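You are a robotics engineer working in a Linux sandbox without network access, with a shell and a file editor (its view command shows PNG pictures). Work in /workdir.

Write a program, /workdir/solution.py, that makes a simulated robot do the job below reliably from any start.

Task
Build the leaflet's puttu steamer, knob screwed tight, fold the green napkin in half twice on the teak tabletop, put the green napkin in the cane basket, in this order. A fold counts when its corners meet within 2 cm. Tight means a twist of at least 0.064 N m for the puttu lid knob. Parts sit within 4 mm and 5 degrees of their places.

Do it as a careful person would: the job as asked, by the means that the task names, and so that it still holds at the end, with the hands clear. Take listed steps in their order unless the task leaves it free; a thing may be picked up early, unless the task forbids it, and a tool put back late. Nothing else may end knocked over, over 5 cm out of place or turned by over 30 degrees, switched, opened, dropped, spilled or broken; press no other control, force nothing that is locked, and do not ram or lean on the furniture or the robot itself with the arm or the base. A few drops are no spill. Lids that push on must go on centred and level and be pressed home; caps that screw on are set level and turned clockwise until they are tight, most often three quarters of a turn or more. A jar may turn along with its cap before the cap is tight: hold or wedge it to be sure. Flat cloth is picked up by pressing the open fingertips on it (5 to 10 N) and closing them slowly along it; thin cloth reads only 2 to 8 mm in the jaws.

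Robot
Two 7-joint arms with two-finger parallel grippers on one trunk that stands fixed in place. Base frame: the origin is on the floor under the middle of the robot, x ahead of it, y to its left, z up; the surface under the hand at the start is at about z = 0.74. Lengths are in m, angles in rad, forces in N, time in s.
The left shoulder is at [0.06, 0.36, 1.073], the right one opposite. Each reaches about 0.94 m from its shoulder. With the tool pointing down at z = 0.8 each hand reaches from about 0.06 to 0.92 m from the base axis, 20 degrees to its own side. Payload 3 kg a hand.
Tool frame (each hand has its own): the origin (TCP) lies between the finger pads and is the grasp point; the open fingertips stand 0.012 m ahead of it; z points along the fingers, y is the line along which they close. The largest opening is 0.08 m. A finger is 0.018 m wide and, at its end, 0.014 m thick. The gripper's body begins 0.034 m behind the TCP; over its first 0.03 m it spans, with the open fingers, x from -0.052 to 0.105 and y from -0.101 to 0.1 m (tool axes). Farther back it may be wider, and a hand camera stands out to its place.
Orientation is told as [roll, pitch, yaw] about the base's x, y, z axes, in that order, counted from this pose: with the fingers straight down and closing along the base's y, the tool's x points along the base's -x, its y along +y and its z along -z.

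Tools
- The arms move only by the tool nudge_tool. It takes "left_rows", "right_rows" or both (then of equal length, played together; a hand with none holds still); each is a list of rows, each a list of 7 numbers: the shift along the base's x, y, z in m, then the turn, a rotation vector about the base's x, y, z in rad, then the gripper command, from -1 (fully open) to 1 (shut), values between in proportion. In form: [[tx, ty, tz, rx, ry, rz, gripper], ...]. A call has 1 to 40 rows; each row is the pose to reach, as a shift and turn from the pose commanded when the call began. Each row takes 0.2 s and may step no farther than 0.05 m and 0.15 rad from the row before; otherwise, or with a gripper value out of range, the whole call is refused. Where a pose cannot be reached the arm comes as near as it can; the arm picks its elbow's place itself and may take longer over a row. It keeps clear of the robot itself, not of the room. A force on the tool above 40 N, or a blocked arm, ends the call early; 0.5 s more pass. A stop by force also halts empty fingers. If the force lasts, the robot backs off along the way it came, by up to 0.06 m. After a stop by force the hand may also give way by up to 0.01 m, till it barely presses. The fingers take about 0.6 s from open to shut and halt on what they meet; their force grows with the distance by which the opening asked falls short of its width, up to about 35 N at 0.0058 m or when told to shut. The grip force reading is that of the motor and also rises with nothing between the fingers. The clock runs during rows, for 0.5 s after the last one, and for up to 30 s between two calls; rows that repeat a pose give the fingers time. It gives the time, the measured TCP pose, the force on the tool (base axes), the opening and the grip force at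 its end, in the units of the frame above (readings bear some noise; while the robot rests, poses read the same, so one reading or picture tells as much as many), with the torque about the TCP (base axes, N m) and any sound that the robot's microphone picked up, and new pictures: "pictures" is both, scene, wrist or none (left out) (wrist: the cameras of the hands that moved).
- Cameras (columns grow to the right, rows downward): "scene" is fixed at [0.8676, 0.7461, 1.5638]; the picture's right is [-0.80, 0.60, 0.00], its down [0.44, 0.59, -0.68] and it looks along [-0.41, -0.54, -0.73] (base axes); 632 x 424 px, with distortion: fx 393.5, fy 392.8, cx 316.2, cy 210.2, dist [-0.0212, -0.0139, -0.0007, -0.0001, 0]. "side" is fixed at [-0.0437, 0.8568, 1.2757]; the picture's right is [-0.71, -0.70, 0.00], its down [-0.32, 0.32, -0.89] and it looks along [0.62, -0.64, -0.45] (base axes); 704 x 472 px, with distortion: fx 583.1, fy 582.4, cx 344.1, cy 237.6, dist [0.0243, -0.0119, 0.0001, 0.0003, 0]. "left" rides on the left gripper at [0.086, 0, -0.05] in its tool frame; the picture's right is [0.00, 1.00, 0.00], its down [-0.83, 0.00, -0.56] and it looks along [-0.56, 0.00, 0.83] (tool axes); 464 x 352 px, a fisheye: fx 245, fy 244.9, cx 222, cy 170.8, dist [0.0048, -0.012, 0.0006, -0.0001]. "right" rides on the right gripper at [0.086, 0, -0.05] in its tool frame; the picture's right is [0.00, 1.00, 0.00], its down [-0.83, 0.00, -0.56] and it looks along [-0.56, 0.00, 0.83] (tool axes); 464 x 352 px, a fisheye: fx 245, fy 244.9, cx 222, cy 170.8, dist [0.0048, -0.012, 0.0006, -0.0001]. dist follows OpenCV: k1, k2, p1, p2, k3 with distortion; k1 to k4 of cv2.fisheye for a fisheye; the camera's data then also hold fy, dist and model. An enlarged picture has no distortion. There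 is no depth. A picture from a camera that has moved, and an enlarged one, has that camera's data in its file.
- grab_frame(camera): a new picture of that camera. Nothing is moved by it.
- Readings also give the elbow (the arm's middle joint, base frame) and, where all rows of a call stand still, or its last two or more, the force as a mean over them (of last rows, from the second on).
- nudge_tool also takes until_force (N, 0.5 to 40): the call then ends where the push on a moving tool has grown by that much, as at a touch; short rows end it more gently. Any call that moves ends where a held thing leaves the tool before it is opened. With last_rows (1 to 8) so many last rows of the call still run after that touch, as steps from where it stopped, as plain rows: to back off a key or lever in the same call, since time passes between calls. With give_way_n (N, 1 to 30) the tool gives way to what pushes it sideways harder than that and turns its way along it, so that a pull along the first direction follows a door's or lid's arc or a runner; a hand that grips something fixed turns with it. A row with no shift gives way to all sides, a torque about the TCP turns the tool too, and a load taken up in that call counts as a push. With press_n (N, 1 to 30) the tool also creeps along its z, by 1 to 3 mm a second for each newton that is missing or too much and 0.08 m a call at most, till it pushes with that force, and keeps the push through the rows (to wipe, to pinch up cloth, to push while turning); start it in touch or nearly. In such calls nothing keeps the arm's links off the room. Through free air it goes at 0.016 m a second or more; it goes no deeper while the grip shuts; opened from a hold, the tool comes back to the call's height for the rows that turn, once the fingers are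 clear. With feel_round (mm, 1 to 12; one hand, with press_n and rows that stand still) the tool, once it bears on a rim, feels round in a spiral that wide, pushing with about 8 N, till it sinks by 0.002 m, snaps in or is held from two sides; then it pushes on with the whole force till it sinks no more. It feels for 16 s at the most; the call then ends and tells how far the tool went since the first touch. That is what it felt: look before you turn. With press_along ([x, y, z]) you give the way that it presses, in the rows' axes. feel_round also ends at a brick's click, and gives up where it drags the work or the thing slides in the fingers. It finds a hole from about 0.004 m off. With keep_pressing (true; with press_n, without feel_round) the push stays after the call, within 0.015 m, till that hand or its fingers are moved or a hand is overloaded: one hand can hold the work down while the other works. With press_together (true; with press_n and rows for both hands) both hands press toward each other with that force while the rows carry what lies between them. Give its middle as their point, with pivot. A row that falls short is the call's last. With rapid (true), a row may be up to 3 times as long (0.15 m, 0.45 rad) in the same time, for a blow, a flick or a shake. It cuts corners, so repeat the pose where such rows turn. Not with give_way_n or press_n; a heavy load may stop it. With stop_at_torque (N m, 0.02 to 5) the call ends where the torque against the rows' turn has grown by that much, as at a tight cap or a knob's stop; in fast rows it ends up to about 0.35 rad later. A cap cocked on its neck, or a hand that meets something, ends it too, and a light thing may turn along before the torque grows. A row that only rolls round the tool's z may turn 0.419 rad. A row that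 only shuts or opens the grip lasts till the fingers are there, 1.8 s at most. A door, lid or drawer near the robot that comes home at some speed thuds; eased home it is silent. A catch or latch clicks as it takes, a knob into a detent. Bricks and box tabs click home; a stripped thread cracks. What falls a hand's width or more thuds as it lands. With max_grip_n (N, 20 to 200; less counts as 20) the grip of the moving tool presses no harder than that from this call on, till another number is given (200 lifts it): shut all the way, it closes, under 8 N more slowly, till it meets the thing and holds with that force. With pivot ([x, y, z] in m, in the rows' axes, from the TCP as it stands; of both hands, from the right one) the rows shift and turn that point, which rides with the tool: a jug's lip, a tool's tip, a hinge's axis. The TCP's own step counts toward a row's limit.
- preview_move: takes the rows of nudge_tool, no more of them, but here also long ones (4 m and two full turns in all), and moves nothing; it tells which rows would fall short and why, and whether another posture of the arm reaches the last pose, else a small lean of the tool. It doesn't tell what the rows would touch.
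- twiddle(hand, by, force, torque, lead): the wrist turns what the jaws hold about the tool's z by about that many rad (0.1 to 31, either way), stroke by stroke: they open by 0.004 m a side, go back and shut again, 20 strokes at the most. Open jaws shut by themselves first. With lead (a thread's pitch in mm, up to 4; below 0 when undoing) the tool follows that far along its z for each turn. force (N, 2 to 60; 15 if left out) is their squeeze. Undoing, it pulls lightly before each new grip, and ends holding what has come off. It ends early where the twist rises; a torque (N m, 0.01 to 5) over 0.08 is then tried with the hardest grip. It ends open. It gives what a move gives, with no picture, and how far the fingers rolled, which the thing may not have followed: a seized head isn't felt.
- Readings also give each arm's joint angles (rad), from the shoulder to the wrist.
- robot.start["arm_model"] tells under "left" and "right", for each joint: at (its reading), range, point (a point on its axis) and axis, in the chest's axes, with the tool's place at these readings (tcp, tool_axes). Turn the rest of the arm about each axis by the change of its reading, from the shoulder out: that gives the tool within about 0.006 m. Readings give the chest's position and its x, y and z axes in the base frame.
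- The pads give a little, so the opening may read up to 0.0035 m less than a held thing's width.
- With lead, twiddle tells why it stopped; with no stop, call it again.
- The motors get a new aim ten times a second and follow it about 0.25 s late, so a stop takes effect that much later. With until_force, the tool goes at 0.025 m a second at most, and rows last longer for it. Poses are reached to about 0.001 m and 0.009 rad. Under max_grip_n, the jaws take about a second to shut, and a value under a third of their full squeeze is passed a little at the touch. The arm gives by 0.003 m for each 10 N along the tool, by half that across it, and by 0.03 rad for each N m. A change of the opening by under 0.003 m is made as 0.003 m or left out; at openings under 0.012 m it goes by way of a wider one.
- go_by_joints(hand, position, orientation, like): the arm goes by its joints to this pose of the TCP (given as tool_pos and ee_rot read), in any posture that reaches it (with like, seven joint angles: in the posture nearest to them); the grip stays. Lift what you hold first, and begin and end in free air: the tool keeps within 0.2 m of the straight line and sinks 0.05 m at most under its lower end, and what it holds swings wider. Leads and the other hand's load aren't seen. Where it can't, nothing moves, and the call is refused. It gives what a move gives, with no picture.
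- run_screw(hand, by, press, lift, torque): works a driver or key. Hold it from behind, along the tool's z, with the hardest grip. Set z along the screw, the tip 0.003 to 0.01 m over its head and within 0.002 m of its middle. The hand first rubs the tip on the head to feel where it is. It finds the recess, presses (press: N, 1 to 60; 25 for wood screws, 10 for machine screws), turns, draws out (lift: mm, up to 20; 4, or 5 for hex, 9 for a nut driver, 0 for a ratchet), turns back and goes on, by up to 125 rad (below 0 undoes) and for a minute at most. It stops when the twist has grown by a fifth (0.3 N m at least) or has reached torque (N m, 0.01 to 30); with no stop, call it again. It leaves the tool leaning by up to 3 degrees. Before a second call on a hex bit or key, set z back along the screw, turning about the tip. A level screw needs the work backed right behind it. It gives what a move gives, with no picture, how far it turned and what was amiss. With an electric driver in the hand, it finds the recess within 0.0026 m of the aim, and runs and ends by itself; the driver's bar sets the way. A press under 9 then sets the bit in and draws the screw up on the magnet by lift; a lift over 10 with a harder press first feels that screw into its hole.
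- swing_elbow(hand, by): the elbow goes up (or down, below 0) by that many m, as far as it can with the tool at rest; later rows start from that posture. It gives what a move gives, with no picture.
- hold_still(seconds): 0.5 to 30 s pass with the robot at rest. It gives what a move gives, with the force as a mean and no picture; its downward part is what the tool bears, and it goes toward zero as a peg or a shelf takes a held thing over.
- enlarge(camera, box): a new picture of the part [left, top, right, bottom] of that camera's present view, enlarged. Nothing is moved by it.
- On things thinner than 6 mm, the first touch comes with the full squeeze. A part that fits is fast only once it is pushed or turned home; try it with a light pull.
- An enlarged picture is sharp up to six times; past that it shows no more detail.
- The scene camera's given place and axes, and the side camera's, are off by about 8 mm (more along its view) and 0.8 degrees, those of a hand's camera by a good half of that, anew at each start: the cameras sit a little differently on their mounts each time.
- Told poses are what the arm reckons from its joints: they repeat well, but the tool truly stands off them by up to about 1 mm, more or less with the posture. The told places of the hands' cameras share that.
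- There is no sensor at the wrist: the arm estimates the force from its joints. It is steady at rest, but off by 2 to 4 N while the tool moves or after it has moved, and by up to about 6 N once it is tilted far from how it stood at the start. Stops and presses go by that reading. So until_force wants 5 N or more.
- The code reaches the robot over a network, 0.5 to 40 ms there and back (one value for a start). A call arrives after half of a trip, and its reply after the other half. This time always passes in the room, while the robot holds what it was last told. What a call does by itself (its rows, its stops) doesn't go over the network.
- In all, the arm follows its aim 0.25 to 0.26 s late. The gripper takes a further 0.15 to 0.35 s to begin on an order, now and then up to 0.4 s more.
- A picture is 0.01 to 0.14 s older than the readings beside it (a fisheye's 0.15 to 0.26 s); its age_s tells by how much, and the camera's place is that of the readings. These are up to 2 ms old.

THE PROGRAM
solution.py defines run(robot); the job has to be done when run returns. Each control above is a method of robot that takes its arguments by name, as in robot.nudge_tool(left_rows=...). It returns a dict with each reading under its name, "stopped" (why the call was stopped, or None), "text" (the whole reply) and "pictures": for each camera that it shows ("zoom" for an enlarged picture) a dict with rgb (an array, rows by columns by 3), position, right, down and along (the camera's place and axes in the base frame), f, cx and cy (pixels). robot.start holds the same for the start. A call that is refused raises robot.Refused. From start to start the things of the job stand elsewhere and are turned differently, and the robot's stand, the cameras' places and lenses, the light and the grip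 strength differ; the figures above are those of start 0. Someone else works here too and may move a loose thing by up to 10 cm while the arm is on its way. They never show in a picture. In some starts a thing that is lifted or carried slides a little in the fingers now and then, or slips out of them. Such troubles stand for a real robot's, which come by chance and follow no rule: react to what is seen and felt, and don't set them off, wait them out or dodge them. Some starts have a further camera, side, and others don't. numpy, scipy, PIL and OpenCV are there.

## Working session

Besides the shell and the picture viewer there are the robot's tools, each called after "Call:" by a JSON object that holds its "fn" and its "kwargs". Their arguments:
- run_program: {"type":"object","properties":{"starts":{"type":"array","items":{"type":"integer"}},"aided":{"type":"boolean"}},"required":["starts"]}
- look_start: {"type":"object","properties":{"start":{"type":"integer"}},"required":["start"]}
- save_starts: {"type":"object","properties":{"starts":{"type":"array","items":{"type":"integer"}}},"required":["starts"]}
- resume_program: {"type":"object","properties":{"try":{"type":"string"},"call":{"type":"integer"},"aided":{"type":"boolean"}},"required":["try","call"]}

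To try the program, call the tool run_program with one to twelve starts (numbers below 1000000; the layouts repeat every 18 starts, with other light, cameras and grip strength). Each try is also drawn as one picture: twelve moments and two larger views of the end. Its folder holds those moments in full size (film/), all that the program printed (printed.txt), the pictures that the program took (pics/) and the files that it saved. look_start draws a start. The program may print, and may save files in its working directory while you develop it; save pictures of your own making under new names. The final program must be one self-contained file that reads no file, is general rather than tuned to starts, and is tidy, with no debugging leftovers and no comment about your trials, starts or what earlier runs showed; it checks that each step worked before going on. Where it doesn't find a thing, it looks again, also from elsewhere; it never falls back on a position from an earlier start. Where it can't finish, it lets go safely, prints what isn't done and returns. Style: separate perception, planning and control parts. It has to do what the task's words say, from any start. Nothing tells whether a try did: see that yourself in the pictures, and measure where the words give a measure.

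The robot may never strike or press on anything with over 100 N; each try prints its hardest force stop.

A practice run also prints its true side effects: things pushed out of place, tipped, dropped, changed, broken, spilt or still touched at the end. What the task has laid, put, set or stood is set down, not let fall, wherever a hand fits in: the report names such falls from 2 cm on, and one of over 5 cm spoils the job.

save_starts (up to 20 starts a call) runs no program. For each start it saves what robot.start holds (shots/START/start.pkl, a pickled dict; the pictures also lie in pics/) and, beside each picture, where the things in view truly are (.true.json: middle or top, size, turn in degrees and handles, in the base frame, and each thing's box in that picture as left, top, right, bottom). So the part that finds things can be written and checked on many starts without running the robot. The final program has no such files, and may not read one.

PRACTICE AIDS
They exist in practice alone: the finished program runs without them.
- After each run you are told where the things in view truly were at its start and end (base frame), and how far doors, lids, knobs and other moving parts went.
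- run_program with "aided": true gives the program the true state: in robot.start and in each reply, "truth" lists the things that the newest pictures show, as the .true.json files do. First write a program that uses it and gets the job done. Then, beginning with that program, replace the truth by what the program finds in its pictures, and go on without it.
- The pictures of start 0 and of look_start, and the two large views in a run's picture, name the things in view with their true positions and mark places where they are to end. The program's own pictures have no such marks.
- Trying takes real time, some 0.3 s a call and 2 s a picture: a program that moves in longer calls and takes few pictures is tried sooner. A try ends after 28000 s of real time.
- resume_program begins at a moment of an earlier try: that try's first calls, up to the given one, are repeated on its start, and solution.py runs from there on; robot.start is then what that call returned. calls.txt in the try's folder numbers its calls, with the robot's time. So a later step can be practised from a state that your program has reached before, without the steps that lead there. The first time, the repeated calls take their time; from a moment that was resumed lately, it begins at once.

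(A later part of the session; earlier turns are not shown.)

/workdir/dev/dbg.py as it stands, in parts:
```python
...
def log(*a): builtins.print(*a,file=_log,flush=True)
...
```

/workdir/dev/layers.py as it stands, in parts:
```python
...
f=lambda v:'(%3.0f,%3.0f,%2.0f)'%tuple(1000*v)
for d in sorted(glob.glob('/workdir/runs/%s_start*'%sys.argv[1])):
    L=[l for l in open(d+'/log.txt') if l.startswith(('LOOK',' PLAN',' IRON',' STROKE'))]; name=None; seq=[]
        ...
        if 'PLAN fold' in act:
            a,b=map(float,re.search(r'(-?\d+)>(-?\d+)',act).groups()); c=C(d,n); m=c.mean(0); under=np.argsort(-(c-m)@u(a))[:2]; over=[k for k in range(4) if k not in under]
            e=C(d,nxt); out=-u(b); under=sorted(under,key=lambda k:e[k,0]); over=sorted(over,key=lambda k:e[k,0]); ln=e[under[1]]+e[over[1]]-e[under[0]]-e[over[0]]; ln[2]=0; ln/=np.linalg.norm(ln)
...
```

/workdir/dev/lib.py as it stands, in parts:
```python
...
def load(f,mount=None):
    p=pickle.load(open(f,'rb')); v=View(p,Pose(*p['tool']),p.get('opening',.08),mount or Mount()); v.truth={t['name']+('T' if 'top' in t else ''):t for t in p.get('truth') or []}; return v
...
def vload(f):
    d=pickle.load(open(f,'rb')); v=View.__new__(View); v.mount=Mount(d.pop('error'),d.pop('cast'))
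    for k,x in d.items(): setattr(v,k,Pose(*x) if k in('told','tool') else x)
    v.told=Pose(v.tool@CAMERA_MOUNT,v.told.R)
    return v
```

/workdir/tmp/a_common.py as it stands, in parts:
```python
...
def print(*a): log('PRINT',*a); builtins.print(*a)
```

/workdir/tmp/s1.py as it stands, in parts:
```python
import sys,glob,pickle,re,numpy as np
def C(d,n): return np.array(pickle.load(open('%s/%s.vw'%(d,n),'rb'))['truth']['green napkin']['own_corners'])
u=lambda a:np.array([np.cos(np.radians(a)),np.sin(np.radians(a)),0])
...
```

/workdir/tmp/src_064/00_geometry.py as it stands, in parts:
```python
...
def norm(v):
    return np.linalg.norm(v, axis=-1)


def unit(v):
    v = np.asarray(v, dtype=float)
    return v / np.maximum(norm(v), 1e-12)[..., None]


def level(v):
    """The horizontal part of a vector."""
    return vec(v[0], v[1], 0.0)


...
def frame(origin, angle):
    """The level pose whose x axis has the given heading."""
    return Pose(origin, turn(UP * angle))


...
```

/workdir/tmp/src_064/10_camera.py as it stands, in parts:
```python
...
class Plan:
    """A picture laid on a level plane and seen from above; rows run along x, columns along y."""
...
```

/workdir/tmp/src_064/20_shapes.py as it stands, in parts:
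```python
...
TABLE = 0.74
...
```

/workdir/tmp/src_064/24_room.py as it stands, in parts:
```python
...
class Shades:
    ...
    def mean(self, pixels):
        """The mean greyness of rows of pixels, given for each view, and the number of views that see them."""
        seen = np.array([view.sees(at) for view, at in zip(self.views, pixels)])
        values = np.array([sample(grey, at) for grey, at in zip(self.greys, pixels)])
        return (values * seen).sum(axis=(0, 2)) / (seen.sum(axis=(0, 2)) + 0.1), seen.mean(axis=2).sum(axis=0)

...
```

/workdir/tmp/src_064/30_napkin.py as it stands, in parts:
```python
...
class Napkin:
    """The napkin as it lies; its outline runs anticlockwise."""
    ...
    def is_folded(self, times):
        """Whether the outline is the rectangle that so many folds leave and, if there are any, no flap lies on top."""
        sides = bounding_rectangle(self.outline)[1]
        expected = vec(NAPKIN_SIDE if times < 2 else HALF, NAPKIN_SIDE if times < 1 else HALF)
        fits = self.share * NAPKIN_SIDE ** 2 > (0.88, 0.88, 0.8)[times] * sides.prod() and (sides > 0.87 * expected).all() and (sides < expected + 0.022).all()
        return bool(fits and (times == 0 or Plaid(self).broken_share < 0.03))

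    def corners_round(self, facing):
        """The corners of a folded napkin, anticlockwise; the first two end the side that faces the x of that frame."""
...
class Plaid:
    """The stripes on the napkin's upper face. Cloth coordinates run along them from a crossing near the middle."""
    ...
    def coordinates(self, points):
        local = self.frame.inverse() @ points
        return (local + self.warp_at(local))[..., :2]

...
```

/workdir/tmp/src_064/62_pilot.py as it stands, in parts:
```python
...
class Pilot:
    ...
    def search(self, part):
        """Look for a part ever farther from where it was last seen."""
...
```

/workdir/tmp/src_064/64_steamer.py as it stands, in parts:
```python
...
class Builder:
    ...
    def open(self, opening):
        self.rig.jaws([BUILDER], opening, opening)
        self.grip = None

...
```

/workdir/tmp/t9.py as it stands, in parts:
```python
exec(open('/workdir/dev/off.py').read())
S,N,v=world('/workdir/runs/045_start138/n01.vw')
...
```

```bash
cd /workdir && python dev/layers.py 064 | cut -c1-200; cat dev/off.py | head -30; cat dev/t_chain2.py
```

```text
138 n04 F1 near under 0(5,11) over 3(5,4) top-bot(out,len,z)(  4,-4,3) zb 0 | far under 1(5,0) over 2(5,3) top-bot(out,len,z)(  0, 0,3) zb 0
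      n06 F2 (fwd,side,z) L1..L4 ( -5, -5,15) ( 10,  4,10) ( -4,  4, 0) (  0,  0, 0) [np.int64(1), 2, 3, np.int64(0)]
      n07 F2 (fwd,side,z) L1..L4 (  0,  4,15) ( 12,  5, 7) ( -4,  4, 0) (  0,  0, 0) [np.int64(1), 2, 3, np.int64(0)]
138 n11 F1 near under 2(2,8) over 1(8,1) top-bot(out,len,z)(  6,-10,6) zb 0 | far under 3(5,8) over 0(8,11) top-bot(out,len,z)(  7, 5,1) zb 0
      n13 F2 (fwd,side,z) L1..L4 (-10,-24,22) (  8,-13,14) ( -5,  5, 2) (  0,  0, 0) [np.int64(3), 0, 1, np.int64(2)]
      n14 F2 (fwd,side,z) L1..L4 ( -9,-12,21) (  8,-12,13) ( -4,  5, 2) (  0,  0, 0) [np.int64(3), 0, 1, np.int64(2)]
198 n09 F1 near under 0(6,0) over 3(11,0) top-bot(out,len,z)(  4,-2,-1) zb 2 | far under 1(6,8) over 2(7,5) top-bot(out,len,z)(  3, 2,1) zb 0
      n11 F2 (fwd,side,z) L1..L4 (-60, 32, 4) (-67, 35,12) (  5,  4,-8) (  0,  0,-14) [np.int64(1), 2, 3, np.int64(0)]
      n12 F2 (fwd,side,z) L1..L4 (  3, 41,-16) ( 16, 45,-20) (  3,  3,-71) (  0,  0,-69) [np.int64(1), 2, 3, np.int64(0)]
198 n21 F1 near under 3(6,0) over 2(12,8) top-bot(out,len,z)( 12,17,9) zb 0 | far under 0(8,11) over 1(8,11) top-bot(out,len,z)( 25,-13,10) zb 0
      n23 F2 (fwd,side,z) L1..L4 (  5,-19,23) (  4,  5,18) ( 18, 13, 2) (  0,  0,-1) [np.int64(0), 1, 2, np.int64(3)]
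      n24 F2 (fwd,side,z) L1..L4 ( 18, -5,22) ( 20, 13,12) ( 18, 12,-2) (  0,  0,-1) [np.int64(0), 1, 2, np.int64(3)]
199 n06 F1 near under 1(5,0) over 2(5,0) top-bot(out,len,z)(  1, 9,1) zb 0 | far under 0(6,0) over 3(9,0) top-bot(out,len,z)(  6,-3,0) zb 0
      n08 F2 (fwd,side,z) L1..L4 (  4,  4,13) (  8,  7,13) (  5,  8, 0) (  0,  0, 0) [np.int64(0), 3, 2, np.int64(1)]
      n09 F2 (fwd,side,z) L1..L4 (  7,  8,11) ( 10,  8,11) (  4,  9, 0) (  0,  0, 0) [np.int64(0), 3, 2, np.int64(1)]
203 n09 F1 near under 2(7,5) over 1(6,0) top-bot(out,len,z)( 10,-5,3) zb 0 | far under 3(4,7) over 0(11,0) top-bot(out,len,z)(  2, 7,-1) zb 1
      n12 F2 (fwd,side,z) L1..L4 (-136,-109,12) ( 14,  1, 3) (  4,  2, 0) (  0,  0, 0) [np.int64(2), 1, 0, np.int64(3)]
203 n20 F1 near under 2(5,11) over 1(7,0) top-bot(out,len,z)(  6, 3,3) zb 0 | far under 3(5,0) over 0(3,15) top-bot(out,len,z)(  5, 1,4) zb 0
      n22 F2 (fwd,side,z) L1..L4 (-38,  5,16) (-11,  8,19) ( -2,  5, 3) (  0,  0, 0) [np.int64(2), 1, 0, np.int64(3)]
      n23 F2 (fwd,side,z) L1..L4 (-14, 16,17) (  1, 11, 8) ( -2,  5, 2) (  0,  0, 0) [np.int64(2), 1, 0, np.int64(3)]
204 n06 F1 near under 0(8,14) over 3(13,11) top-bot(out,len,z)(  1,-16,24) zb 2 | far under 1(5,0) over 2(5,0) top-bot(out,len,z)(  2, 1,1) zb 0
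      n08 F2 (fwd,side,z) L1..L4 (-45, 10,20) (-18, 23,20) ( -8, 11,21) (  0,  0, 0) [np.int64(1), 2, 3, np.int64(0)]
      n09 F2 (fwd,side,z) L1..L4 ( 15, 28, 7) ( 21, 20, 4) ( 17,  9, 2) (  0,  0,-22) [np.int64(1), 2, 3, np.int64(0)]
206 n06 F1 near under 1(4,16) over 2(4,0) top-bot(out,len,z)( 23,18,0) zb 0 | far under 0(8,0) over 3(8,0) top-bot(out,len,z)(  6, 3,-2) zb 4
      n08 F2 (fwd,side,z) L1..L4 ( 17, 21, 8) ( 32, 23, 1) ( 13, 28, 0) (  0,  0,-1) [np.int64(0), 3, 2, np.int64(1)]
      n09 F2 (fwd,side,z) L1..L4 ( 21, 26, 9) ( 33, 24, 2) ( 13, 28, 0) (  0,  0,-1) [np.int64(0), 3, 2, np.int64(1)]
207 n04 F1 near under 0(6,2) over 1(14,0) top-bot(out,len,z)(  9,-5,11) zb 0 | far under 3(6,5) over 2(4,0) top-bot(out,len,z)(  3, 2,1) zb 0
      n06 F2 (fwd,side,z) L1..L4 (-10, 14,16) ( -1, 14, 9) ( -4, 12, 7) (  0,  0, 0) [np.int64(3), 2, 1, np.int64(0)]
      n07 F2 (fwd,side,z) L1..L4 ( -7, 15,14) ( -0, 15, 8) ( -2, 13, 5) (  0,  0, 0) [np.int64(3), 2, 1, np.int64(0)]
208 n05 F1 near under 0(5,0) over 1(4,0) top-bot(out,len,z)(  5, 1,1) zb 1 | far under 3(9,16) over 2(10,15) top-bot(out,len,z)( 18,14,11) zb-1
      n07 F2 (fwd,side,z) L1..L4 (  7,-13,13) ( 21,  8, 0) (  2,  7, 1) (  0,  0, 0) [np.int64(3), 2, 1, np.int64(0)]
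      n08 F2 (fwd,side,z) L1..L4 ( 22, -1,12) ( 23,  8, 0) (  2,  7, 1) (  0,  0, 0) [np.int64(3), 2, 1, np.int64(0)]
211 n07 F1 near under 1(7,15) over 0(9,5) top-bot(out,len,z)( 16, 2,8) zb 0 | far under 2(5,0) over 3(9,0) top-bot(out,len,z)(  8, 6,6) zb-1
      n09 F2 (fwd,side,z) L1..L4 ( -2,  9,11) (  3, -5,16) (  7, 11, 0) (  0,  0, 0) [np.int64(2), 3, 0, np.int64(1)]
      n10 F2 (fwd,side,z) L1..L4 (  4, 18,10) (  7, -1,17) (  6, 11, 0) (  0,  0,-1) [np.int64(2), 3, 0, np.int64(1)]
213 n05 F1 near under 0(5,3) over 3(5,13) top-bot(out,len,z)(  5,-3,15) zb 0 | far under 1(8,0) over 2(8,0) top-bot(out,len,z)(  6, 3,0) zb 0
      n07 F2 (fwd,side,z) L1..L4 (-10, -1,14) (  0,  5,12) ( -1,  9, 6) (  0,  0, 0) [np.int64(1), 2, 3, np.int64(0)]
      n08 F2 (fwd,side,z) L1..L4 ( -3,  6,11) (  3,  5, 8) ( -0,  9, 4) (  0,  0, 0) [np.int64(1), 2, 3, np.int64(0)]
214 n05 F1 near under 3(6,4) over 2(1,7) top-bot(out,len,z)( 23,-7,6) zb 0 | far under 0(4,0) over 1(8,9) top-bot(out,len,z)( -4,-3,10) zb 0
      n08 F2 (fwd,side,z) L1..L4 ( -7, 13,12) ( 10,  8, 2) (-12, 20, 0) (  0,  0, 0) [np.int64(0), 1, 2, np.int64(3)]
      n09 F2 (fwd,side,z) L1..L4 ( -6, 20, 9) ( 11, 13, 0) (-12, 20, 0) (  0,  0, 0) [np.int64(0), 1, 2, np.int64(3)]
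exec(open('/workdir/dev/lib.py').read())
mm=lambda x:np.round(1000*np.asarray(x)).astype(int).tolist()
def tpose(T,S):
    t=T[NAMES[S]]; R=turn(UP*np.radians(t['yaw'])); return Pose(np.array(t['centre'])-R@[.0245 if S is CUP else 0,0,S.height/2],R)
_rigs={}
def world(f,parts=False):
    """space (steamer built), napkin, view from a kept view"""
    v=vload(f); T=v.truth; s=int(f.split('start')[1].split('/')[0])%18
    rig=_rigs.setdefault(s,None) or Rig(FakeRobot(s)); _rigs[s]=rig
    R=Room(); t=T['teak tabletopT']['top']; R.front=t[0]-.39; R.ends=(t[1]-.7775,t[1]+.7775)
    fp=lambda n,off: frame(at_height(T[n]['centre'],TABLE),np.radians(T[n]['yaw']+off))
    R.board=fp('yellow prep board',90); R.basket=fp('cane basket',90); R.leaflet=fp('puttu steamer leaflet',90)@frame(vec(-.0965,0,0),0)
    pot=tpose(T,POT); R.parts={S:tpose(T,S) for S in PARTS} if parts else {POT:pot,NOZZLE:pot.raised(.091),CUP:pot.raised(.117),LID:pot.raised(.173),KNOB:pot.raised(.203)}
    c=np.array(T['green napkin']['own_corners']); m=np.array(T['green napkin']['centre'])
    N=Napkin(Plan(v,m-.33,m+.33,TABLE+.002),R.front)
    return Space(rig.arms,R),N,v
D=lambda q:round(np.degrees(heading(q.R[:,0])))
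def show(C,S):
    if C is None: return 'NONE'
    H=C.hang; return '%s%s%s span %.3f sl %.2f %d>%d %s'%('hem' if H.is_hem else 'one' if not H.span else 'two','P'*C.lay.plough,'F'*H.flipped,H.span,H.slack,D(H.edge),D(C.lay.end),mm(C.lay.end.p[:2]-[S.room.front,0]))
exec(open('/workdir/dev/t_chain.py').read().split("def one(k)")[0])
ISheet.gaps=property(lambda s:np.full((4,6),.004)+np.array([0,s.faults[0]*.02,0,0])[:,None])
ISheet.shortfall=lambda s,c:np.zeros(np.shape(c)[:-1])+.003
def nap(end,l,w):
    N=INap(end,l,w); N.middle=N.outline.mean(0); return N
def one(k):
    T=RO[k]; R=room_of(T); arms=Rig(FakeRobot(0)).arms
    R.parts={POT:Pose(at_height(R.board.p+vec(.0,.25,0),TABLE),np.eye(3))}; S=Space(arms,R)
    lane=(R.basket.p[1]+R.board.p[1])/2; out=['%2d %.3f'%(k,R.front)]
    h=hang_between(vec(R.front+.12,lane-.125,0),vec(R.front+.12,lane+.125,0),HEM_HANG_LENGTH,NAPKIN_SIDE)
    C=plan_relaying(S,[h.reversed()],True) or plan_relaying(S,[h.reversed()]) or plan_relaying(S,[h]); out.append(show('hem',C,R)+(' fl' if C and C.hang.flipped else ''))
    if C is None: return ' '.join(out)
    sh=ISheet(C.lay.end@frame(vec(.013-HALF,0,0),0)); t=time.time(); F=plan_first_fold(S,sh,.011,C.lay.end); out+=[show('| f1',F,R)+' %.0fs'%(time.time()-t)]
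    if F:
        F2=plan_second_fold(S,nap(F.lay.end,HALF-.002,NAPKIN_SIDE),F.lay.end,[]); out.append(show('| f2',F2,R)+(' %s rk%.2f dr%.2f'%(F2.hang.splays,F2.hang.rake,F2.lay.run) if F2 else ''))
        if F2:
            St=plan_stowing(S,spine_hang(nap(along(F2.fold,-.02),HALF,HALF-.002),F.lay.end)); out.append(show('| st',St,R)+(' %s'%list(St.sides) if St else ''))
    return ' '.join(out)
if __name__=='__main__':
    import multiprocessing as mp
    for r in mp.Pool(2).imap(one,[int(a) for a in sys.argv[1:]] or sorted(RO)): print(r,flush=True)
```

```bash
cd /workdir && for s in 214 211 207; do grep -A7 "PLAN fold" runs/064_start$s/log.txt | cut -c1-170 | head -6; done; ls runs | sed 's/_start.*//' | sort | uniq -c | tail -14 | tr '\n' ' '; sed -n 1,60p dev/lib.py; cat dev/dbg.py
```

```text
 PLAN fold span 0.317 -93>-98 [240, -57] run 0.27 rake 0.00  lr
  #408 t=737.6 nudge_tool stopped in row 1 (left hand): the force on the tool passed its limit at 40 N (the readings are from after the stop); the commanded pose is now t
  #412 t=741.0 nudge_tool stopped in row 1 (left hand): the force on the tool passed its limit at 40 N (the readings are from after the stop); the commanded pose is now t
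  pinch [0.0022, 0.0022] z [0.5, 0.6] #413
LOOK n06 0.49 f1 1 [359, 182] d [11, 25, 340, 343, 347, 351] z [0, 10, 6, 0] #427 t769 real 1871
 PLAN turn span 0.135 -7>-9 [110, 34] run 0.00 rake 0.00 (0.15, 0.0) lr
 PLAN fold span 0.317 -107>-105 [229, 42] run 0.27 rake 0.00  lr
  pinch [0.0023, 0.0023] z [0.2, 0.6] #449
LOOK n08 0.48 f1 1 [363, 180] d [12, 18, 344, 346, 351, 352] z [8, 0, -1, 5] #462 t876 real 2437
 PLAN turn span 0.132 -15>-13 [105, 137] run 0.00 rake 0.00 (0.0, 0.15) lr
  pinch [0.0023, 0.0043] z [-0.3, -0.2] #470
  covered 0.00
 PLAN fold span 0.318 -89>-83 [230, 55] run 0.27 rake 0.00  lr
  pinch [0.0022, 0.0022] z [0.2, 0.1] #366
LOOK n05 0.48 f1 1 [364, 184] d [4, 15, 349, 352, 354, 357] z [0, 11, 1, 0] #380 t690 real 1696
 PLAN turn span 0.140 9>8 [78, 92] run 0.00 rake 0.00 (0.0, 0.3) lr
  pinch [0.005, 0.005] z [-0.0, -0.9] #388
  covered 0.00
      1 051       1 052      12 053       1 054       1 055      12 056       1 057       1 058       1 059       1 060       1 061       1 062       1 063      12 064 import glob,os,pickle,json,time,sys
exec(''.join(open(f).read() for f in sorted(glob.glob('/workdir/src/*.py'))))
np.set_printoptions(precision=4,suppress=True,linewidth=170)
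def start(s): return pickle.load(open(f'/workdir/shots/{s}/start.pkl','rb'))
class FakeRobot:
    Refused=Exception
    def __init__(s,n): s.start=start(n)
def load(f,mount=None):
    p=pickle.load(open(f,'rb')); v=View(p,Pose(*p['tool']),p.get('opening',.08),mount or Mount()); v.truth={t['name']+('T' if 'top' in t else ''):t for t in p.get('truth') or []}; return v
NAMES={POT:'puttu pot',NOZZLE:'steam nozzle',CUP:'puttu cup',SIEVE:'sieve disc',LID:'puttu cup lid',KNOB:'puttu lid knob'}
def middle(part,pose): return pose@vec(.0245*(part is CUP),0,part.height/2)
def draw(v,poses,k=2):
    im=cv2.resize(v.rgb[:,:,::-1],None,fx=k,fy=k,interpolation=cv2.INTER_CUBIC)
    for m,q in poses.items():
        e=Edges(m,q,v,.001)
        for u,a in zip(v.project(q@e.points),e.agreement): cv2.circle(im,tuple(np.round((u+.5)*k-.5).astype(int)),1,(0,int(255*a),int(255*(1-a))),-1)
    return im
def vload(f):
    d=pickle.load(open(f,'rb')); v=View.__new__(View); v.mount=Mount(d.pop('error'),d.pop('cast'))
    for k,x in d.items(): setattr(v,k,Pose(*x) if k in('told','tool') else x)
    v.told=Pose(v.tool@CAMERA_MOUNT,v.told.R)
    return v
import builtins, pickle, time, json, os, sys, traceback
_trace=open('trace.txt','w')
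np.set_printoptions(precision=4,suppress=True,linewidth=170)
_log=open('log.txt','w'); T0=time.time()
def log(*a): builtins.print(*a,file=_log,flush=True)
TRUTH={}
_call=Rig.call
def _note(r):
    for t in r.get('truth') or []: TRUTH[t['name']+('T' if 'top' in t else '')]=t
def call(s,control,**k):
    r=_call(s,control,**k); _note(r); s.ncall=getattr(s,'ncall',0)+1
    odd=[l for l in r['text'].split('\n') if not l.startswith(('time','left_','right_','chest','left joints allow','right joints allow','taken','stops so far')) and 'cx and cy' not in l]
    if odd: log('  #%d t=%s'%(s.ncall,s.readings['time']),control,' | '.join(odd)[:400])
    R=s.readings; hs=[h for h in HANDS if h+'_rows' in k or k.get('hand')==h] or ['left']
    builtins.print('#%d t=%s %s'%(s.ncall,R['time'],control),sys._getframe(1).f_code.co_name,'<'.join(f.name for f in traceback.extract_stack()[-7:-2][::-1]),{a:(len(b) if a.endswith('rows') else b) for a,b in k.items() if a not in('like','position','orientation','box')},*['%s p %s r %s w %s gf %s F %s T %s'%(h[0],R[h+'_tool_pos'],R[h+'_ee_rot'],R[h+'_grip_width'],R[h+'_grasp_force'],R[h+'_wrist_force'],R[h+'_wrist_torque']) for h in hs],r['stopped'] or '',file=_trace,flush=True)
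    return r
Rig.call=call
def state(g,h,tag=''):
    r=g.readings; log(tag,h,'#%d'%g.ncall,'t',r['time'],'real %.0f'%(time.time()-T0),'p',g.pose(h).p,'rot',r[h+'_ee_rot'],'F',g.force(h),'w',g.width(h),'gf',r[h+'_grasp_force'],'q',np.round(g.joints(h),2))
def keep(name,v):
    v=pickle.loads(pickle.dumps({k:(x.p,x.R) if isinstance(x,Pose) else x for k,x in vars(v).items() if k not in('raw_colours','hidden','mount')}|{'error':v.mount.error,'cast':v.mount.cast,'truth':dict(TRUTH)}))
    pickle.dump(v,open(name+'.vw','wb'))
def _project(c,P):
    A=np.array([c['right'],c['down'],c['along']]); q=(np.array(P)-c['position'])@A.T
    return np.stack([c['cx']+c['f']*q[:,0]/q[:,2],c['cy']+c['f']*q[:,1]/q[:,2]],1)
_cams={}
def zoom_at(g,name,P,rad,cam='scene'):
    if cam not in _cams: _cams[cam]=g.robot.start['pictures'].get(cam) or g.call('grab_frame',camera=cam)['pictures'][cam]
    c=_cams[cam]; H,W=c['rgb'].shape[:2]; u=_project(c,np.array([P]))[0]; k=c['f']*rad/norm(np.array(P)-c['position'])
    try: p=g.call('enlarge',camera=cam,box=[int(x) for x in (max(0,u[0]-k),max(0,u[1]-k),min(W,u[0]+k),min(H,u[1]+k))])['pictures']['zoom']; cv2.imwrite(name+'.png',p['rgb'][:,:,::-1])
    except StepFailed: pass
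def guarded(f):
    def run(robot):
        import traceback
        P=Pilot(robot); P.rig.ncall=0; _note(robot.start)
        try: f(P)
        except Exception: log(traceback.format_exc())
        log('end t %s real %.0f'%(P.rig.readings['time'],time.time()-T0))
    return run
NAMES={POT:'puttu pot',NOZZLE:'steam nozzle',CUP:'puttu cup',SIEVE:'sieve disc',LID:'puttu cup lid',KNOB:'puttu lid knob'}
def tpose(S):
    t=TRUTH[NAMES[S]]; R=turn(UP*np.radians(t['yaw'])); c=np.array(t['centre'])
    return Pose(c-R@[.0245 if S is CUP else 0,0,S.height/2],R)
def tlog(tag,*Ss):
    for S in Ss:
        t=TRUTH[NAMES[S]]; log(' ',tag,S.name,'foot',tpose(S).p,'yaw',t['yaw'],'tilt',t['tilt'])
def cd(tag):
    if 'green napkin' not in TRUTH: return
    c=np.array(TRUTH['green napkin']['own_corners']); log(tag,'dist',{f'{i}{j}':round(1000*norm(c[i]-c[j])) for i,j in itertools.combinations(range(4),2)},c.tolist())
    return c
def draw_nap(N,view,truth=None,marks=()):
    P=N.plan; im=sample(view.rgb,view.project(P.grid))[:,:,::-1].copy(); I=lambda p:tuple(np.round(P.cells(np.array(p))).astype(int))
    for p,h in zip(N.outline,N.hem):
        cv2.circle(im,I(p),1,(255,80,0) if h>.3 else (0,0,0),-1)
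    for t in N.tips:
        if t.likeness>.3: cv2.putText(im,'%.2f'%t.likeness,I(t.p-.025*t.inward-[0,.02,0]),0,.7,(0,255,255),2)

    if truth and 'green napkin' in truth:
      for i,c in enumerate(truth['green napkin']['own_corners']): cv2.circle(im,I(c),4,(0,0,255),-1); cv2.putText(im,'%d:%d'%(i,round(c[2]*1000-741)),I(np.array(c)+[.022,.004,0]),0,.6,(80,80,255),2)
    for m in marks: cv2.drawMarker(im,I(m),(255,255,0),0,22,2)
    cv2.putText(im,'%.2f'%N.share,(5,im.shape[0]-8),0,.8,(255,255,255),2)
    return im[::-1,::-1] if 0 else im
def restore(P,s):
    g=P.rig; R=P.room; D=SAVED[s]; TRUTH.update({k:v for k,v in D['truth'].items() if k not in TRUTH})
    P.mount.cast=np.array(D['cast']); P.mount.error=np.array(D['error'])
    t=TRUTH['teak tabletopT']['top']; R.front=t[0]-.39; R.ends=(t[1]-.7775,t[1]+.7775)
    def fp(n,off): t=TRUTH[n]; return frame(at_height(t['centre'],TABLE),np.radians(t['yaw']+off))
    R.board=fp('yellow prep board',90); R.basket=fp('cane basket',90); R.leaflet=fp('puttu steamer leaflet',90)@frame(vec(-.0965,0,0),0)
    R.parts={S:tpose(S) for S in PARTS if NAMES[S] in TRUTH}; c=np.array(TRUTH['green napkin']['corners']+TRUTH['green napkin']['own_corners']); R.napkin=c*[1,1,0]+[0,0,TABLE]
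def closeup(P,name,p,d=.2,el=.5,r=.06,yaws=ALL_ROUND):
    try: v=P.look(np.array([p]),r,(d,d+.04),(el,el+.15,el+.3),yaws); cv2.imwrite(name+'.png',v.rgb[:,:,::-1])
    except StepFailed as e: log('closeup',name,e)
```

```bash
cd /workdir && awk '/^#40[3-9] |^#41[0-3] /' runs/064_start214/trace.txt | sed -E 's/<advance.*\{/ {/; s/gf [0-9.]+ //g' | cut -c1-330; grep -h "force on the tool passed" runs/064_start*/log.txt | wc -l; for s in runs/064_start*; do grep -h "passed its limit" $s/trace.txt | awk -v s=${s##*start} '{print s,$1,$5}' | cut -c1-70; done | awk '{print $1,$2,$3}' | tr '\n' ';'
```

```text
#403 t=733.7 nudge_tool play follow<glide<pinch<pinch<carry_out {'left_rows': 1, 'right_rows': 1} l p [0.3504, 0.105, 0.7562] r [0.003, 0.0, -0.049] w 0.0651 F [0.3, 2.6, -0.3] T [-0.12, -0.02, 0.06] r p [0.6673, 0.0878, 0.7566] r [0.0, 0.002, 3.093] w 0.0648 F [-0.6, -0.9, 2.1] T [0.24, -0.03, -0.12] 
#404 t=734.6 nudge_tool play bear_down<pinch<pinch<carry_out<carry_out {'left_rows': 1, 'right_rows': 1} l p [0.3506, 0.1047, 0.7534] r [0.002, -0.002, -0.049] w 0.0648 F [-4.6, 7.1, 23.8] T [-0.33, 0.29, -0.02] r p [0.668, 0.088, 0.7536] r [0.0, 0.003, 3.093] w 0.0648 F [-1.2, -0.7, 4.6] T [0.23, -0.14, -0.06] 
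#405 t=735.3 nudge_tool play bear_down<pinch<pinch<carry_out<carry_out {'left_rows': 1, 'right_rows': 1} l p [0.3501, 0.105, 0.7538] r [0.002, 0.0, -0.049] w 0.0651 F [-0.1, 1.1, 0.0] T [-0.13, 0.03, 0.11] r p [0.6684, 0.0884, 0.7536] r [0.0, 0.003, 3.093] w 0.0648 F [-2.4, -1.9, 7.5] T [0.16, -0.1, -0.04] 
#406 t=736.0 nudge_tool play bear_down<pinch<pinch<carry_out<carry_out {'left_rows': 1, 'right_rows': 1} l p [0.3501, 0.105, 0.7537] r [0.002, 0.0, -0.049] w 0.0651 F [0.9, 2.8, 1.8] T [-0.26, 0.0, 0.04] r p [0.6683, 0.0883, 0.7535] r [0.0, 0.003, 3.093] w 0.0648 F [-1.9, -1.8, 8.3] T [0.14, -0.12, -0.04] 
#407 t=736.7 nudge_tool play bear_down<pinch<pinch<carry_out<carry_out {'left_rows': 1, 'right_rows': 1} l p [0.3498, 0.1051, 0.7538] r [0.002, 0.0, -0.049] w 0.0651 F [0.8, 0.7, 2.3] T [-0.05, 0.04, -0.05] r p [0.6683, 0.0883, 0.7536] r [0.0, 0.003, 3.093] w 0.0648 F [-1.8, -1.5, 7.7] T [0.16, -0.05, -0.07] 
#408 t=737.6 nudge_tool play work_jaws<pinch<pinch<carry_out<carry_out {'left_rows': 7, 'right_rows': 7} l p [0.3499, 0.1046, 0.7538] r [0.002, 0.0, -0.049] w 0.0551 F [-0.8, 0.3, 1.1] T [0.06, -0.14, -0.1] r p [0.6682, 0.0882, 0.7538] r [0.0, 0.006, 3.093] w 0.0548 F [-1.5, -0.9, 2.9] T [0.15, -0.11, 0.22] stopped in row 1 (lef
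#409 t=738.3 nudge_tool play bear_down<pinch<pinch<carry_out<carry_out {'left_rows': 1, 'right_rows': 1} l p [0.3504, 0.1042, 0.7533] r [0.0, -0.001, -0.049] w 0.0551 F [-6.4, 8.8, 36.8] T [0.01, 0.24, 0.01] r p [0.6684, 0.0883, 0.7536] r [0.0, 0.006, 3.093] w 0.0548 F [-1.3, -1.5, 5.3] T [0.14, -0.05, 0.18] 
#410 t=739.0 nudge_tool play bear_down<pinch<pinch<carry_out<carry_out {'left_rows': 1, 'right_rows': 1} l p [0.3498, 0.1044, 0.7536] r [0.002, 0.0, -0.049] w 0.0551 F [0.4, 1.0, -0.8] T [-0.1, 0.1, -0.08] r p [0.6686, 0.0887, 0.7538] r [0.0, 0.006, 3.093] w 0.0548 F [-2.3, -2.4, 8.0] T [0.19, -0.1, 0.18] 
#411 t=739.8 nudge_tool play bear_down<pinch<pinch<carry_out<carry_out {'left_rows': 1, 'right_rows': 1} l p [0.3502, 0.1045, 0.7535] r [0.002, -0.001, -0.049] w 0.0551 F [0.7, 3.1, 1.0] T [-0.37, 0.18, -0.11] r p [0.6686, 0.0887, 0.7538] r [0.0, 0.007, 3.093] w 0.0548 F [-2.5, -2.5, 8.3] T [0.16, -0.09, 0.19] 
#412 t=741.0 nudge_tool play bear_down<pinch<pinch<carry_out<carry_out {'left_rows': 1, 'right_rows': 1} l p [0.3504, 0.1036, 0.754] r [0.002, 0.0, -0.049] w 0.0551 F [0.8, 2.5, 0.7] T [-0.2, 0.09, -0.03] r p [0.669, 0.0889, 0.7539] r [0.0, 0.003, 3.092] w 0.0548 F [-1.4, -0.2, 3.8] T [0.12, -0.12, 0.25] stopped in row 1 (left h
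#413 t=748.8 nudge_tool play work_jaws<pinch<pinch<carry_out<carry_out {'left_rows': 6, 'right_rows': 6} l p [0.3505, 0.1033, 0.754] r [0.0, 0.0, -0.049] w 0.0022 F [0.9, 3.8, -0.6] T [-0.26, 0.21, 0.0] r p [0.6687, 0.089, 0.7541] r [0.0, 0.005, 3.092] w 0.0022 F [-1.2, -0.5, 2.9] T [0.13, -0.17, 0.27] 
15
138 #654 work_jaws<pinch<pinch<carry_out<carry_out;138 #777 work_jaws<pinch<pinch<carry_out<carry_out;138 #825 work_jaws<pinch<pinch<carry_out<carry_out;138 #828 work_jaws<pinch<pinch<carry_out<carry_out;138 #832 work_jaws<pinch<pinch<carry_out<carry_out;198 #539 work_jaws<pinch<pinch<carry_out<carry_out;201 #484 work_jaws<pinch<pinch<carry_out<carry_out;201 #548 work_jaws<pinch<pinch<carry_out<carry_out;203 #572 work_jaws<pinch<pinch<carry_out<carry_out;203 #792 work_jaws<pinch<pinch<carry_out<carry_out;204 #356 follow<glide<pinch<pinch<carry_out;206 #490 work_jaws<pinch<pinch<carry_out<carry_out;214 #408 work_jaws<pinch<pinch<carry_out<carry_out;214 #412 bear_down<pinch<pinch<carry_out<carry_out;
```

```bash
cd /workdir && cat > tmp/bd.py <<'E'
import re,glob,numpy as np,sys
rows=[]
for f in sorted(glob.glob('/workdir/runs/064_start*/trace.txt')):
    L=[l for l in open(f) if l.startswith('#')]; cur=None
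    for i,l in enumerate(L):
        H={h:(np.array(eval(p)),eval(F)[2]) for h,p,F in re.findall(r' ([lr]) p (\[.*?\]) r .*? F (\[.*?\])',l)}
        if 'glide<pinch' in l: cur={h:dict(r=np.linalg.norm(p[:2]-[.06,.36 if h=='l' else -.36]),idle=F,F=F,z0=p[2],c=0,s=[]) for h,(p,F) in H.items()}; n=0
        elif cur and 'bear_down<pinch' in l:
            for h,(p,F) in H.items():
                c=cur[h]; d=np.clip((8-c['F']+c['idle'])/4500,-.002,.002)+.003*(n==0); c['c']+=d; c['F']=F; c['s'].append('%.1f:%.1f:%.0f%s'%(1000*c['c'],1000*(c['z0']-p[2]),F-c['idle'],'!'*('limit' in l)))
            n+=1
        elif cur and 'work_jaws<pinch' in l:
            for h,(p,F) in H.items(): c=cur[h]; rows.append((c['r'],f.split('start')[1][:3],h,' '.join(c['s']),'jaws %.0f'%(F-c['idle']),'STOP' if '(%s hand): the force'%{'l':'left','r':'right'}[h] in l else ''))
            cur=None
rows.sort()
for r in rows[:26]+rows[26::14]: print('%.2f'%r[0],*r[1:])
print(len(rows),[round(r[0],2) for r in rows if r[-1]])
E
python tmp/bd.py
```

```text
0.31 138 r 4.8:2.5:6 5.1:2.5:7 5.2:2.5:7 jaws 10 
0.31 138 r 4.8:3.3:8 4.8:3.3:6 5.3:3.3:8 5.4:3.3:8 jaws 7 
0.34 201 l 4.8:3.5:5 5.4:3.5:5 6.1:3.7:9 jaws -0 STOP
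0.35 138 r 4.8:4.0:11 4.1:4.0:11 3.4:3.9:1 5.0:3.9:2 jaws 3 STOP
0.36 199 l 4.8:3.1:12 4.0:3.0:4 4.9:3.0:5 5.6:3.1:8 jaws 5 
0.37 138 l 4.8:4.5:5 jaws -1 STOP
0.37 211 l 4.8:2.4:5 5.4:2.6:15 3.8:1.5:-2 5.8:2.2:1 jaws 2 
0.37 198 l 4.8:3.1:6 5.2:3.1:7 jaws 1 
0.37 206 l 4.8:4.2:1 6.3:4.3:5 7.0:4.3:8 jaws 2 STOP
0.37 198 r 4.8:4.3:2 6.2:4.5:8 6.3:4.4:7 jaws 7 
0.38 203 l 4.8:3.4:1 6.3:3.6:6 6.8:3.6:5 7.5:3.7:9 jaws 10 
0.38 208 l 4.8:2.5:4 5.8:2.6:8 jaws 10 
0.38 138 l 4.8:3.0:11 4.0:3.0:2 5.5:3.0:6 5.9:3.0:9 jaws 4 
0.39 138 r 4.8:3.7:3 6.0:3.8:5 6.7:3.8:8 6.8:3.8:6 jaws 1 
0.39 214 l 4.8:2.8:24 2.8:2.4:0 4.5:2.5:2 5.8:2.4:3 jaws 1 STOP
0.39 203 l 4.8:3.3:5 5.5:3.3:6 jaws 4 
0.39 213 l 4.8:3.9:4 5.7:4.0:6 jaws 5 
0.39 203 l 4.8:3.7:7 5.0:3.8:6 5.4:3.8:6 jaws 3 STOP
0.40 201 l 4.8:3.5:4 5.6:3.5:4 6.4:3.5:7 jaws 1 STOP
0.40 203 l 4.8:3.6:4 5.6:3.7:6 6.1:3.8:8 jaws 3 STOP
0.40 198 l 4.8:3.1:7 5.0:3.1:5 5.6:3.1:6 jaws 0 
0.40 198 r 4.8:3.5:2 6.0:3.6:8 6.2:3.6:8 jaws 2 STOP
0.41 203 l 4.8:3.8:4 5.7:3.9:6 6.1:4.0:6 jaws 21 
0.41 199 l 4.8:2.8:4 5.6:2.8:7 jaws 8 
0.41 201 r 4.8:3.1:4 5.6:3.2:5 6.4:3.3:8 jaws 2 
0.41 198 r 4.8:3.6:6 5.1:3.6:7 jaws 6 
0.41 206 l 4.8:3.4:3 6.0:3.5:8 jaws 7 
0.46 203 l 4.8:4.0:2 6.2:4.1:4 7.0:4.1:7 jaws 7 
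0.50 214 r 4.8:4.2:4 5.8:4.2:4 6.6:4.2:6 jaws 6 
0.54 198 r 4.8:2.7:3 5.9:2.8:6 jaws 9 
0.57 213 l 4.8:3.5:5 5.5:3.6:6 6.0:3.7:6 jaws 6 
0.60 211 r 4.8:2.8:4 5.6:2.9:7 5.8:2.9:7 jaws 7 
0.62 203 r 4.8:3.3:4 5.7:3.4:4 6.6:3.4:6 jaws 2 
0.64 213 l 4.8:2.9:3 5.8:3.0:6 jaws 6 
0.66 201 r 4.8:3.2:0 6.4:3.3:4 7.3:3.4:6 jaws 6 
0.68 199 l 4.8:2.1:2 6.1:2.2:5 6.8:2.2:7 7.1:2.2:7 jaws 6 
0.69 203 r 4.8:2.6:6 5.3:2.7:6 5.7:2.7:6 6.1:2.7:6 jaws 10 
0.72 214 l 4.8:3.2:2 6.1:3.4:5 6.8:3.4:5 7.4:3.4:7 jaws 7 
0.74 211 l 4.8:3.8:1 6.4:4.1:4 7.3:4.1:4 8.1:4.1:6 jaws 7 
0.76 201 r 4.8:2.7:4 5.7:2.8:5 6.4:2.8:6 jaws 6 
222 [np.float64(0.34), np.float64(0.35), np.float64(0.37), np.float64(0.37), np.float64(0.39), np.float64(0.39), np.float64(0.4), np.float64(0.4), np.float64(0.4), np.float64(0.63)]
```

```bash
cd /workdir && cat > tmp/f1.py <<'E'
exec(open('/workdir/dev/off.py').read())
import re
u=lambda a:np.array([np.cos(np.radians(a)),np.sin(np.radians(a)),0])
def events(runs):
  for d in sorted(sum([glob.glob('/workdir/runs/%s_start*'%r) for r in runs],[])):
    L=[l for l in open(d+'/log.txt') if l.startswith(('LOOK',' PLAN',' IRON',' STROKE'))]; seq=[]
    for l in L:
        if l.startswith('LOOK'): seq.append([l.split()[1],l,''])
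        elif seq: seq[-1][2]=l
    for i,(n,look,act) in enumerate(seq[:-1]):
        if 'PLAN fold' in act and ' f1 ' in seq[i+1][1]: yield d,n,seq[i+1][0],look,*map(float,re.search(r'(-?\d+)>(-?\d+)',act).groups())
def one(ev):
    d,n,nxt,look,a,b=ev
    c=np.array(pickle.load(open('%s/%s.vw'%(d,n),'rb'))['truth']['green napkin']['own_corners']); under=np.argsort(-(c-c.mean(0))@u(a))[:2]; over=[k for k in range(4) if k not in under]
    v=vload('%s/%s.vw'%(d,nxt)); T=v.truth; e=np.array(T['green napkin']['own_corners']); m=np.array(T['green napkin']['centre'])
    N=Napkin(Plan(v,m-.27,m+.27,TABLE+.002),T['teak tabletopT']['top'][0]-.39); K=N.corners_round(frame(m,np.radians(b))); P=Plaid(N); out=unit(K[3]-K[0]+K[2]-K[1]); res=[]
    for loose,joined in sorted([(K[3],K[0]),(K[2],K[1])],key=lambda q:q[0][0]):
        ub,ot=(min(x,key=lambda k:norm(e[k]-loose)) for x in (under,over)); ln=unit(level(loose+joined-2*N.middle))
        inn=np.array([joined,loose])-.03*ln; cc=P.coordinates(inn); ax=np.argmax(abs(cc[1]-cc[0])); w=np.sign(cc[1,ax]-cc[0,ax]); cc=cc[:,ax]*w
        hem=(cc[1]-.03+.025)%.05-.025+.03; cr=(-cc[0]-(0 if hem<.03 else 0)); 
        res.append('t-b %3.0f,%3.0f,%2.0f W%3.0f hem%3.0f cr%4.0f top%3.0f bot%3.0f'%(1000*(e[ot]-e[ub])@out,1000*(e[ot]-e[ub])@ln,1000*(e[ot]-e[ub])[2],1000*norm(loose-joined),1000*hem,1000*((cr+.02)%.05-.02),1000*(e[ot]-loose)@out,1000*(e[ub]-loose)@out))
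    return d[-12:].replace('_start',':')+' '+n+' '+' | '.join(res)+' ok%d'%N.is_folded(1)
if __name__=='__main__':
    import multiprocessing as mp
    for r in mp.Pool(2).imap(one,list(events(sys.argv[1:]))): print(r,flush=True)
E
python tmp/f1.py 053 056 064; nproc
```

```text
056:180 n04 t-b   2,  1, 0 W181 hem 35 cr  -4 top -5 bot -7 | t-b   5,  0, 1 W168 hem 33 cr   9 top  1 bot -4 ok1
056:181 n08 t-b   6,-13, 0 W177 hem 31 cr  -5 top -0 bot -6 | t-b -17,  9, 7 W175 hem 44 cr  30 top-16 bot  1 ok1
056:183 n06 t-b   5, -5, 0 W165 hem 33 cr -18 top -0 bot -6 | t-b   6,  3, 4 W165 hem 33 cr -19 top -6 bot-11 ok1
056:184 n06 t-b   1,  1, 8 W182 hem 25 cr   9 top -8 bot -9 | t-b  18, 10,13 W167 hem 24 cr  -7 top -2 bot-20 ok1
056:186 n12 t-b  -2, -7,22 W164 hem 33 cr   8 top -9 bot -7 | t-b  25,-11, 7 W186 hem 33 cr   9 top  2 bot-23 ok1
056:189 n08 t-b   5,  5, 1 W167 hem 33 cr   9 top -5 bot-10 | t-b   1,-15, 0 W164 hem 31 cr  10 top -2 bot -4 ok1
056:193 n12 t-b -18,-20,12 W175 hem 26 cr   8 top-21 bot -3 | t-b  19, 25,18 W177 hem 31 cr  -5 top-11 bot-30 ok1
056:194 n04 t-b   5, -5, 5 W167 hem 33 cr   9 top  1 bot -4 | t-b   3, -0, 1 W167 hem 34 cr  14 top -2 bot -5 ok1
064:138 n04 t-b   3, -4, 3 W179 hem 24 cr   8 top -0 bot -4 | t-b   0,  0, 3 W163 hem 23 cr -10 top -3 bot -3 ok1
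064:138 n11 t-b   5,-10, 6 W180 hem 34 cr  -5 top -4 bot-10 | t-b   7,  5, 1 W166 hem 33 cr -18 top -1 bot -8 ok1
064:198 n09 t-b   4, -1,-1 W179 hem 24 cr   9 top -6 bot-10 | t-b   3,  2, 1 W179 hem 24 cr   8 top -3 bot -6 ok1
064:198 n21 t-b  12, 17, 9 W168 hem 23 cr  10 top -3 bot-15 | t-b  25,-13,10 W172 hem 22 cr   9 top -3 bot-27 ok1
064:199 n06 t-b   1,  9, 1 W164 hem 24 cr   9 top -1 bot -2 | t-b   6, -3, 0 W167 hem 24 cr  -7 top -0 bot -7 ok1
064:203 n09 t-b  10, -5, 3 W178 hem 34 cr  -7 top -2 bot-12 | t-b   2,  7,-1 W176 hem 31 cr  -6 top -3 bot -5 ok1
064:203 n20 t-b   6,  3, 3 W179 hem 34 cr  -6 top -2 bot -7 | t-b   5,  1, 4 W177 hem 32 cr  -6 top -0 bot -6 ok1
064:204 n06 t-b   1,-16,24 W178 hem 25 cr   7 top-16 bot-17 | t-b   2,  1, 1 W178 hem 25 cr   8 top -2 bot -4 ok1
064:206 n06 t-b  23, 18, 0 W168 hem 25 cr  -7 top -2 bot-24 | t-b   6,  3,-2 W167 hem 24 cr  -7 top -4 bot -9 ok1
064:207 n04 t-b   9, -5,11 W177 hem 26 cr  10 top -6 bot-15 | t-b   3,  2, 1 W178 hem 25 cr   8 top -1 bot -4 ok1
064:208 n05 t-b   5,  1, 1 W180 hem 25 cr   9 top -2 bot -7 | t-b  18, 15,11 W180 hem 25 cr   8 top -3 bot-21 ok1
064:211 n07 t-b  16,  1, 8 W178 hem 32 cr  -6 top  1 bot-16 | t-b   8,  6, 6 W170 hem 29 cr  -9 top-11 bot-18 ok1
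064:213 n05 t-b   5, -3,15 W169 hem 24 cr  14 top -4 bot -8 | t-b   6,  3, 0 W179 hem 24 cr   7 top -1 bot -7 ok1
064:214 n05 t-b  23, -7, 6 W179 hem 23 cr  10 top -1 bot-24 | t-b  -4, -3,10 W173 hem 23 cr   7 top -6 bot -3 ok1
2
```

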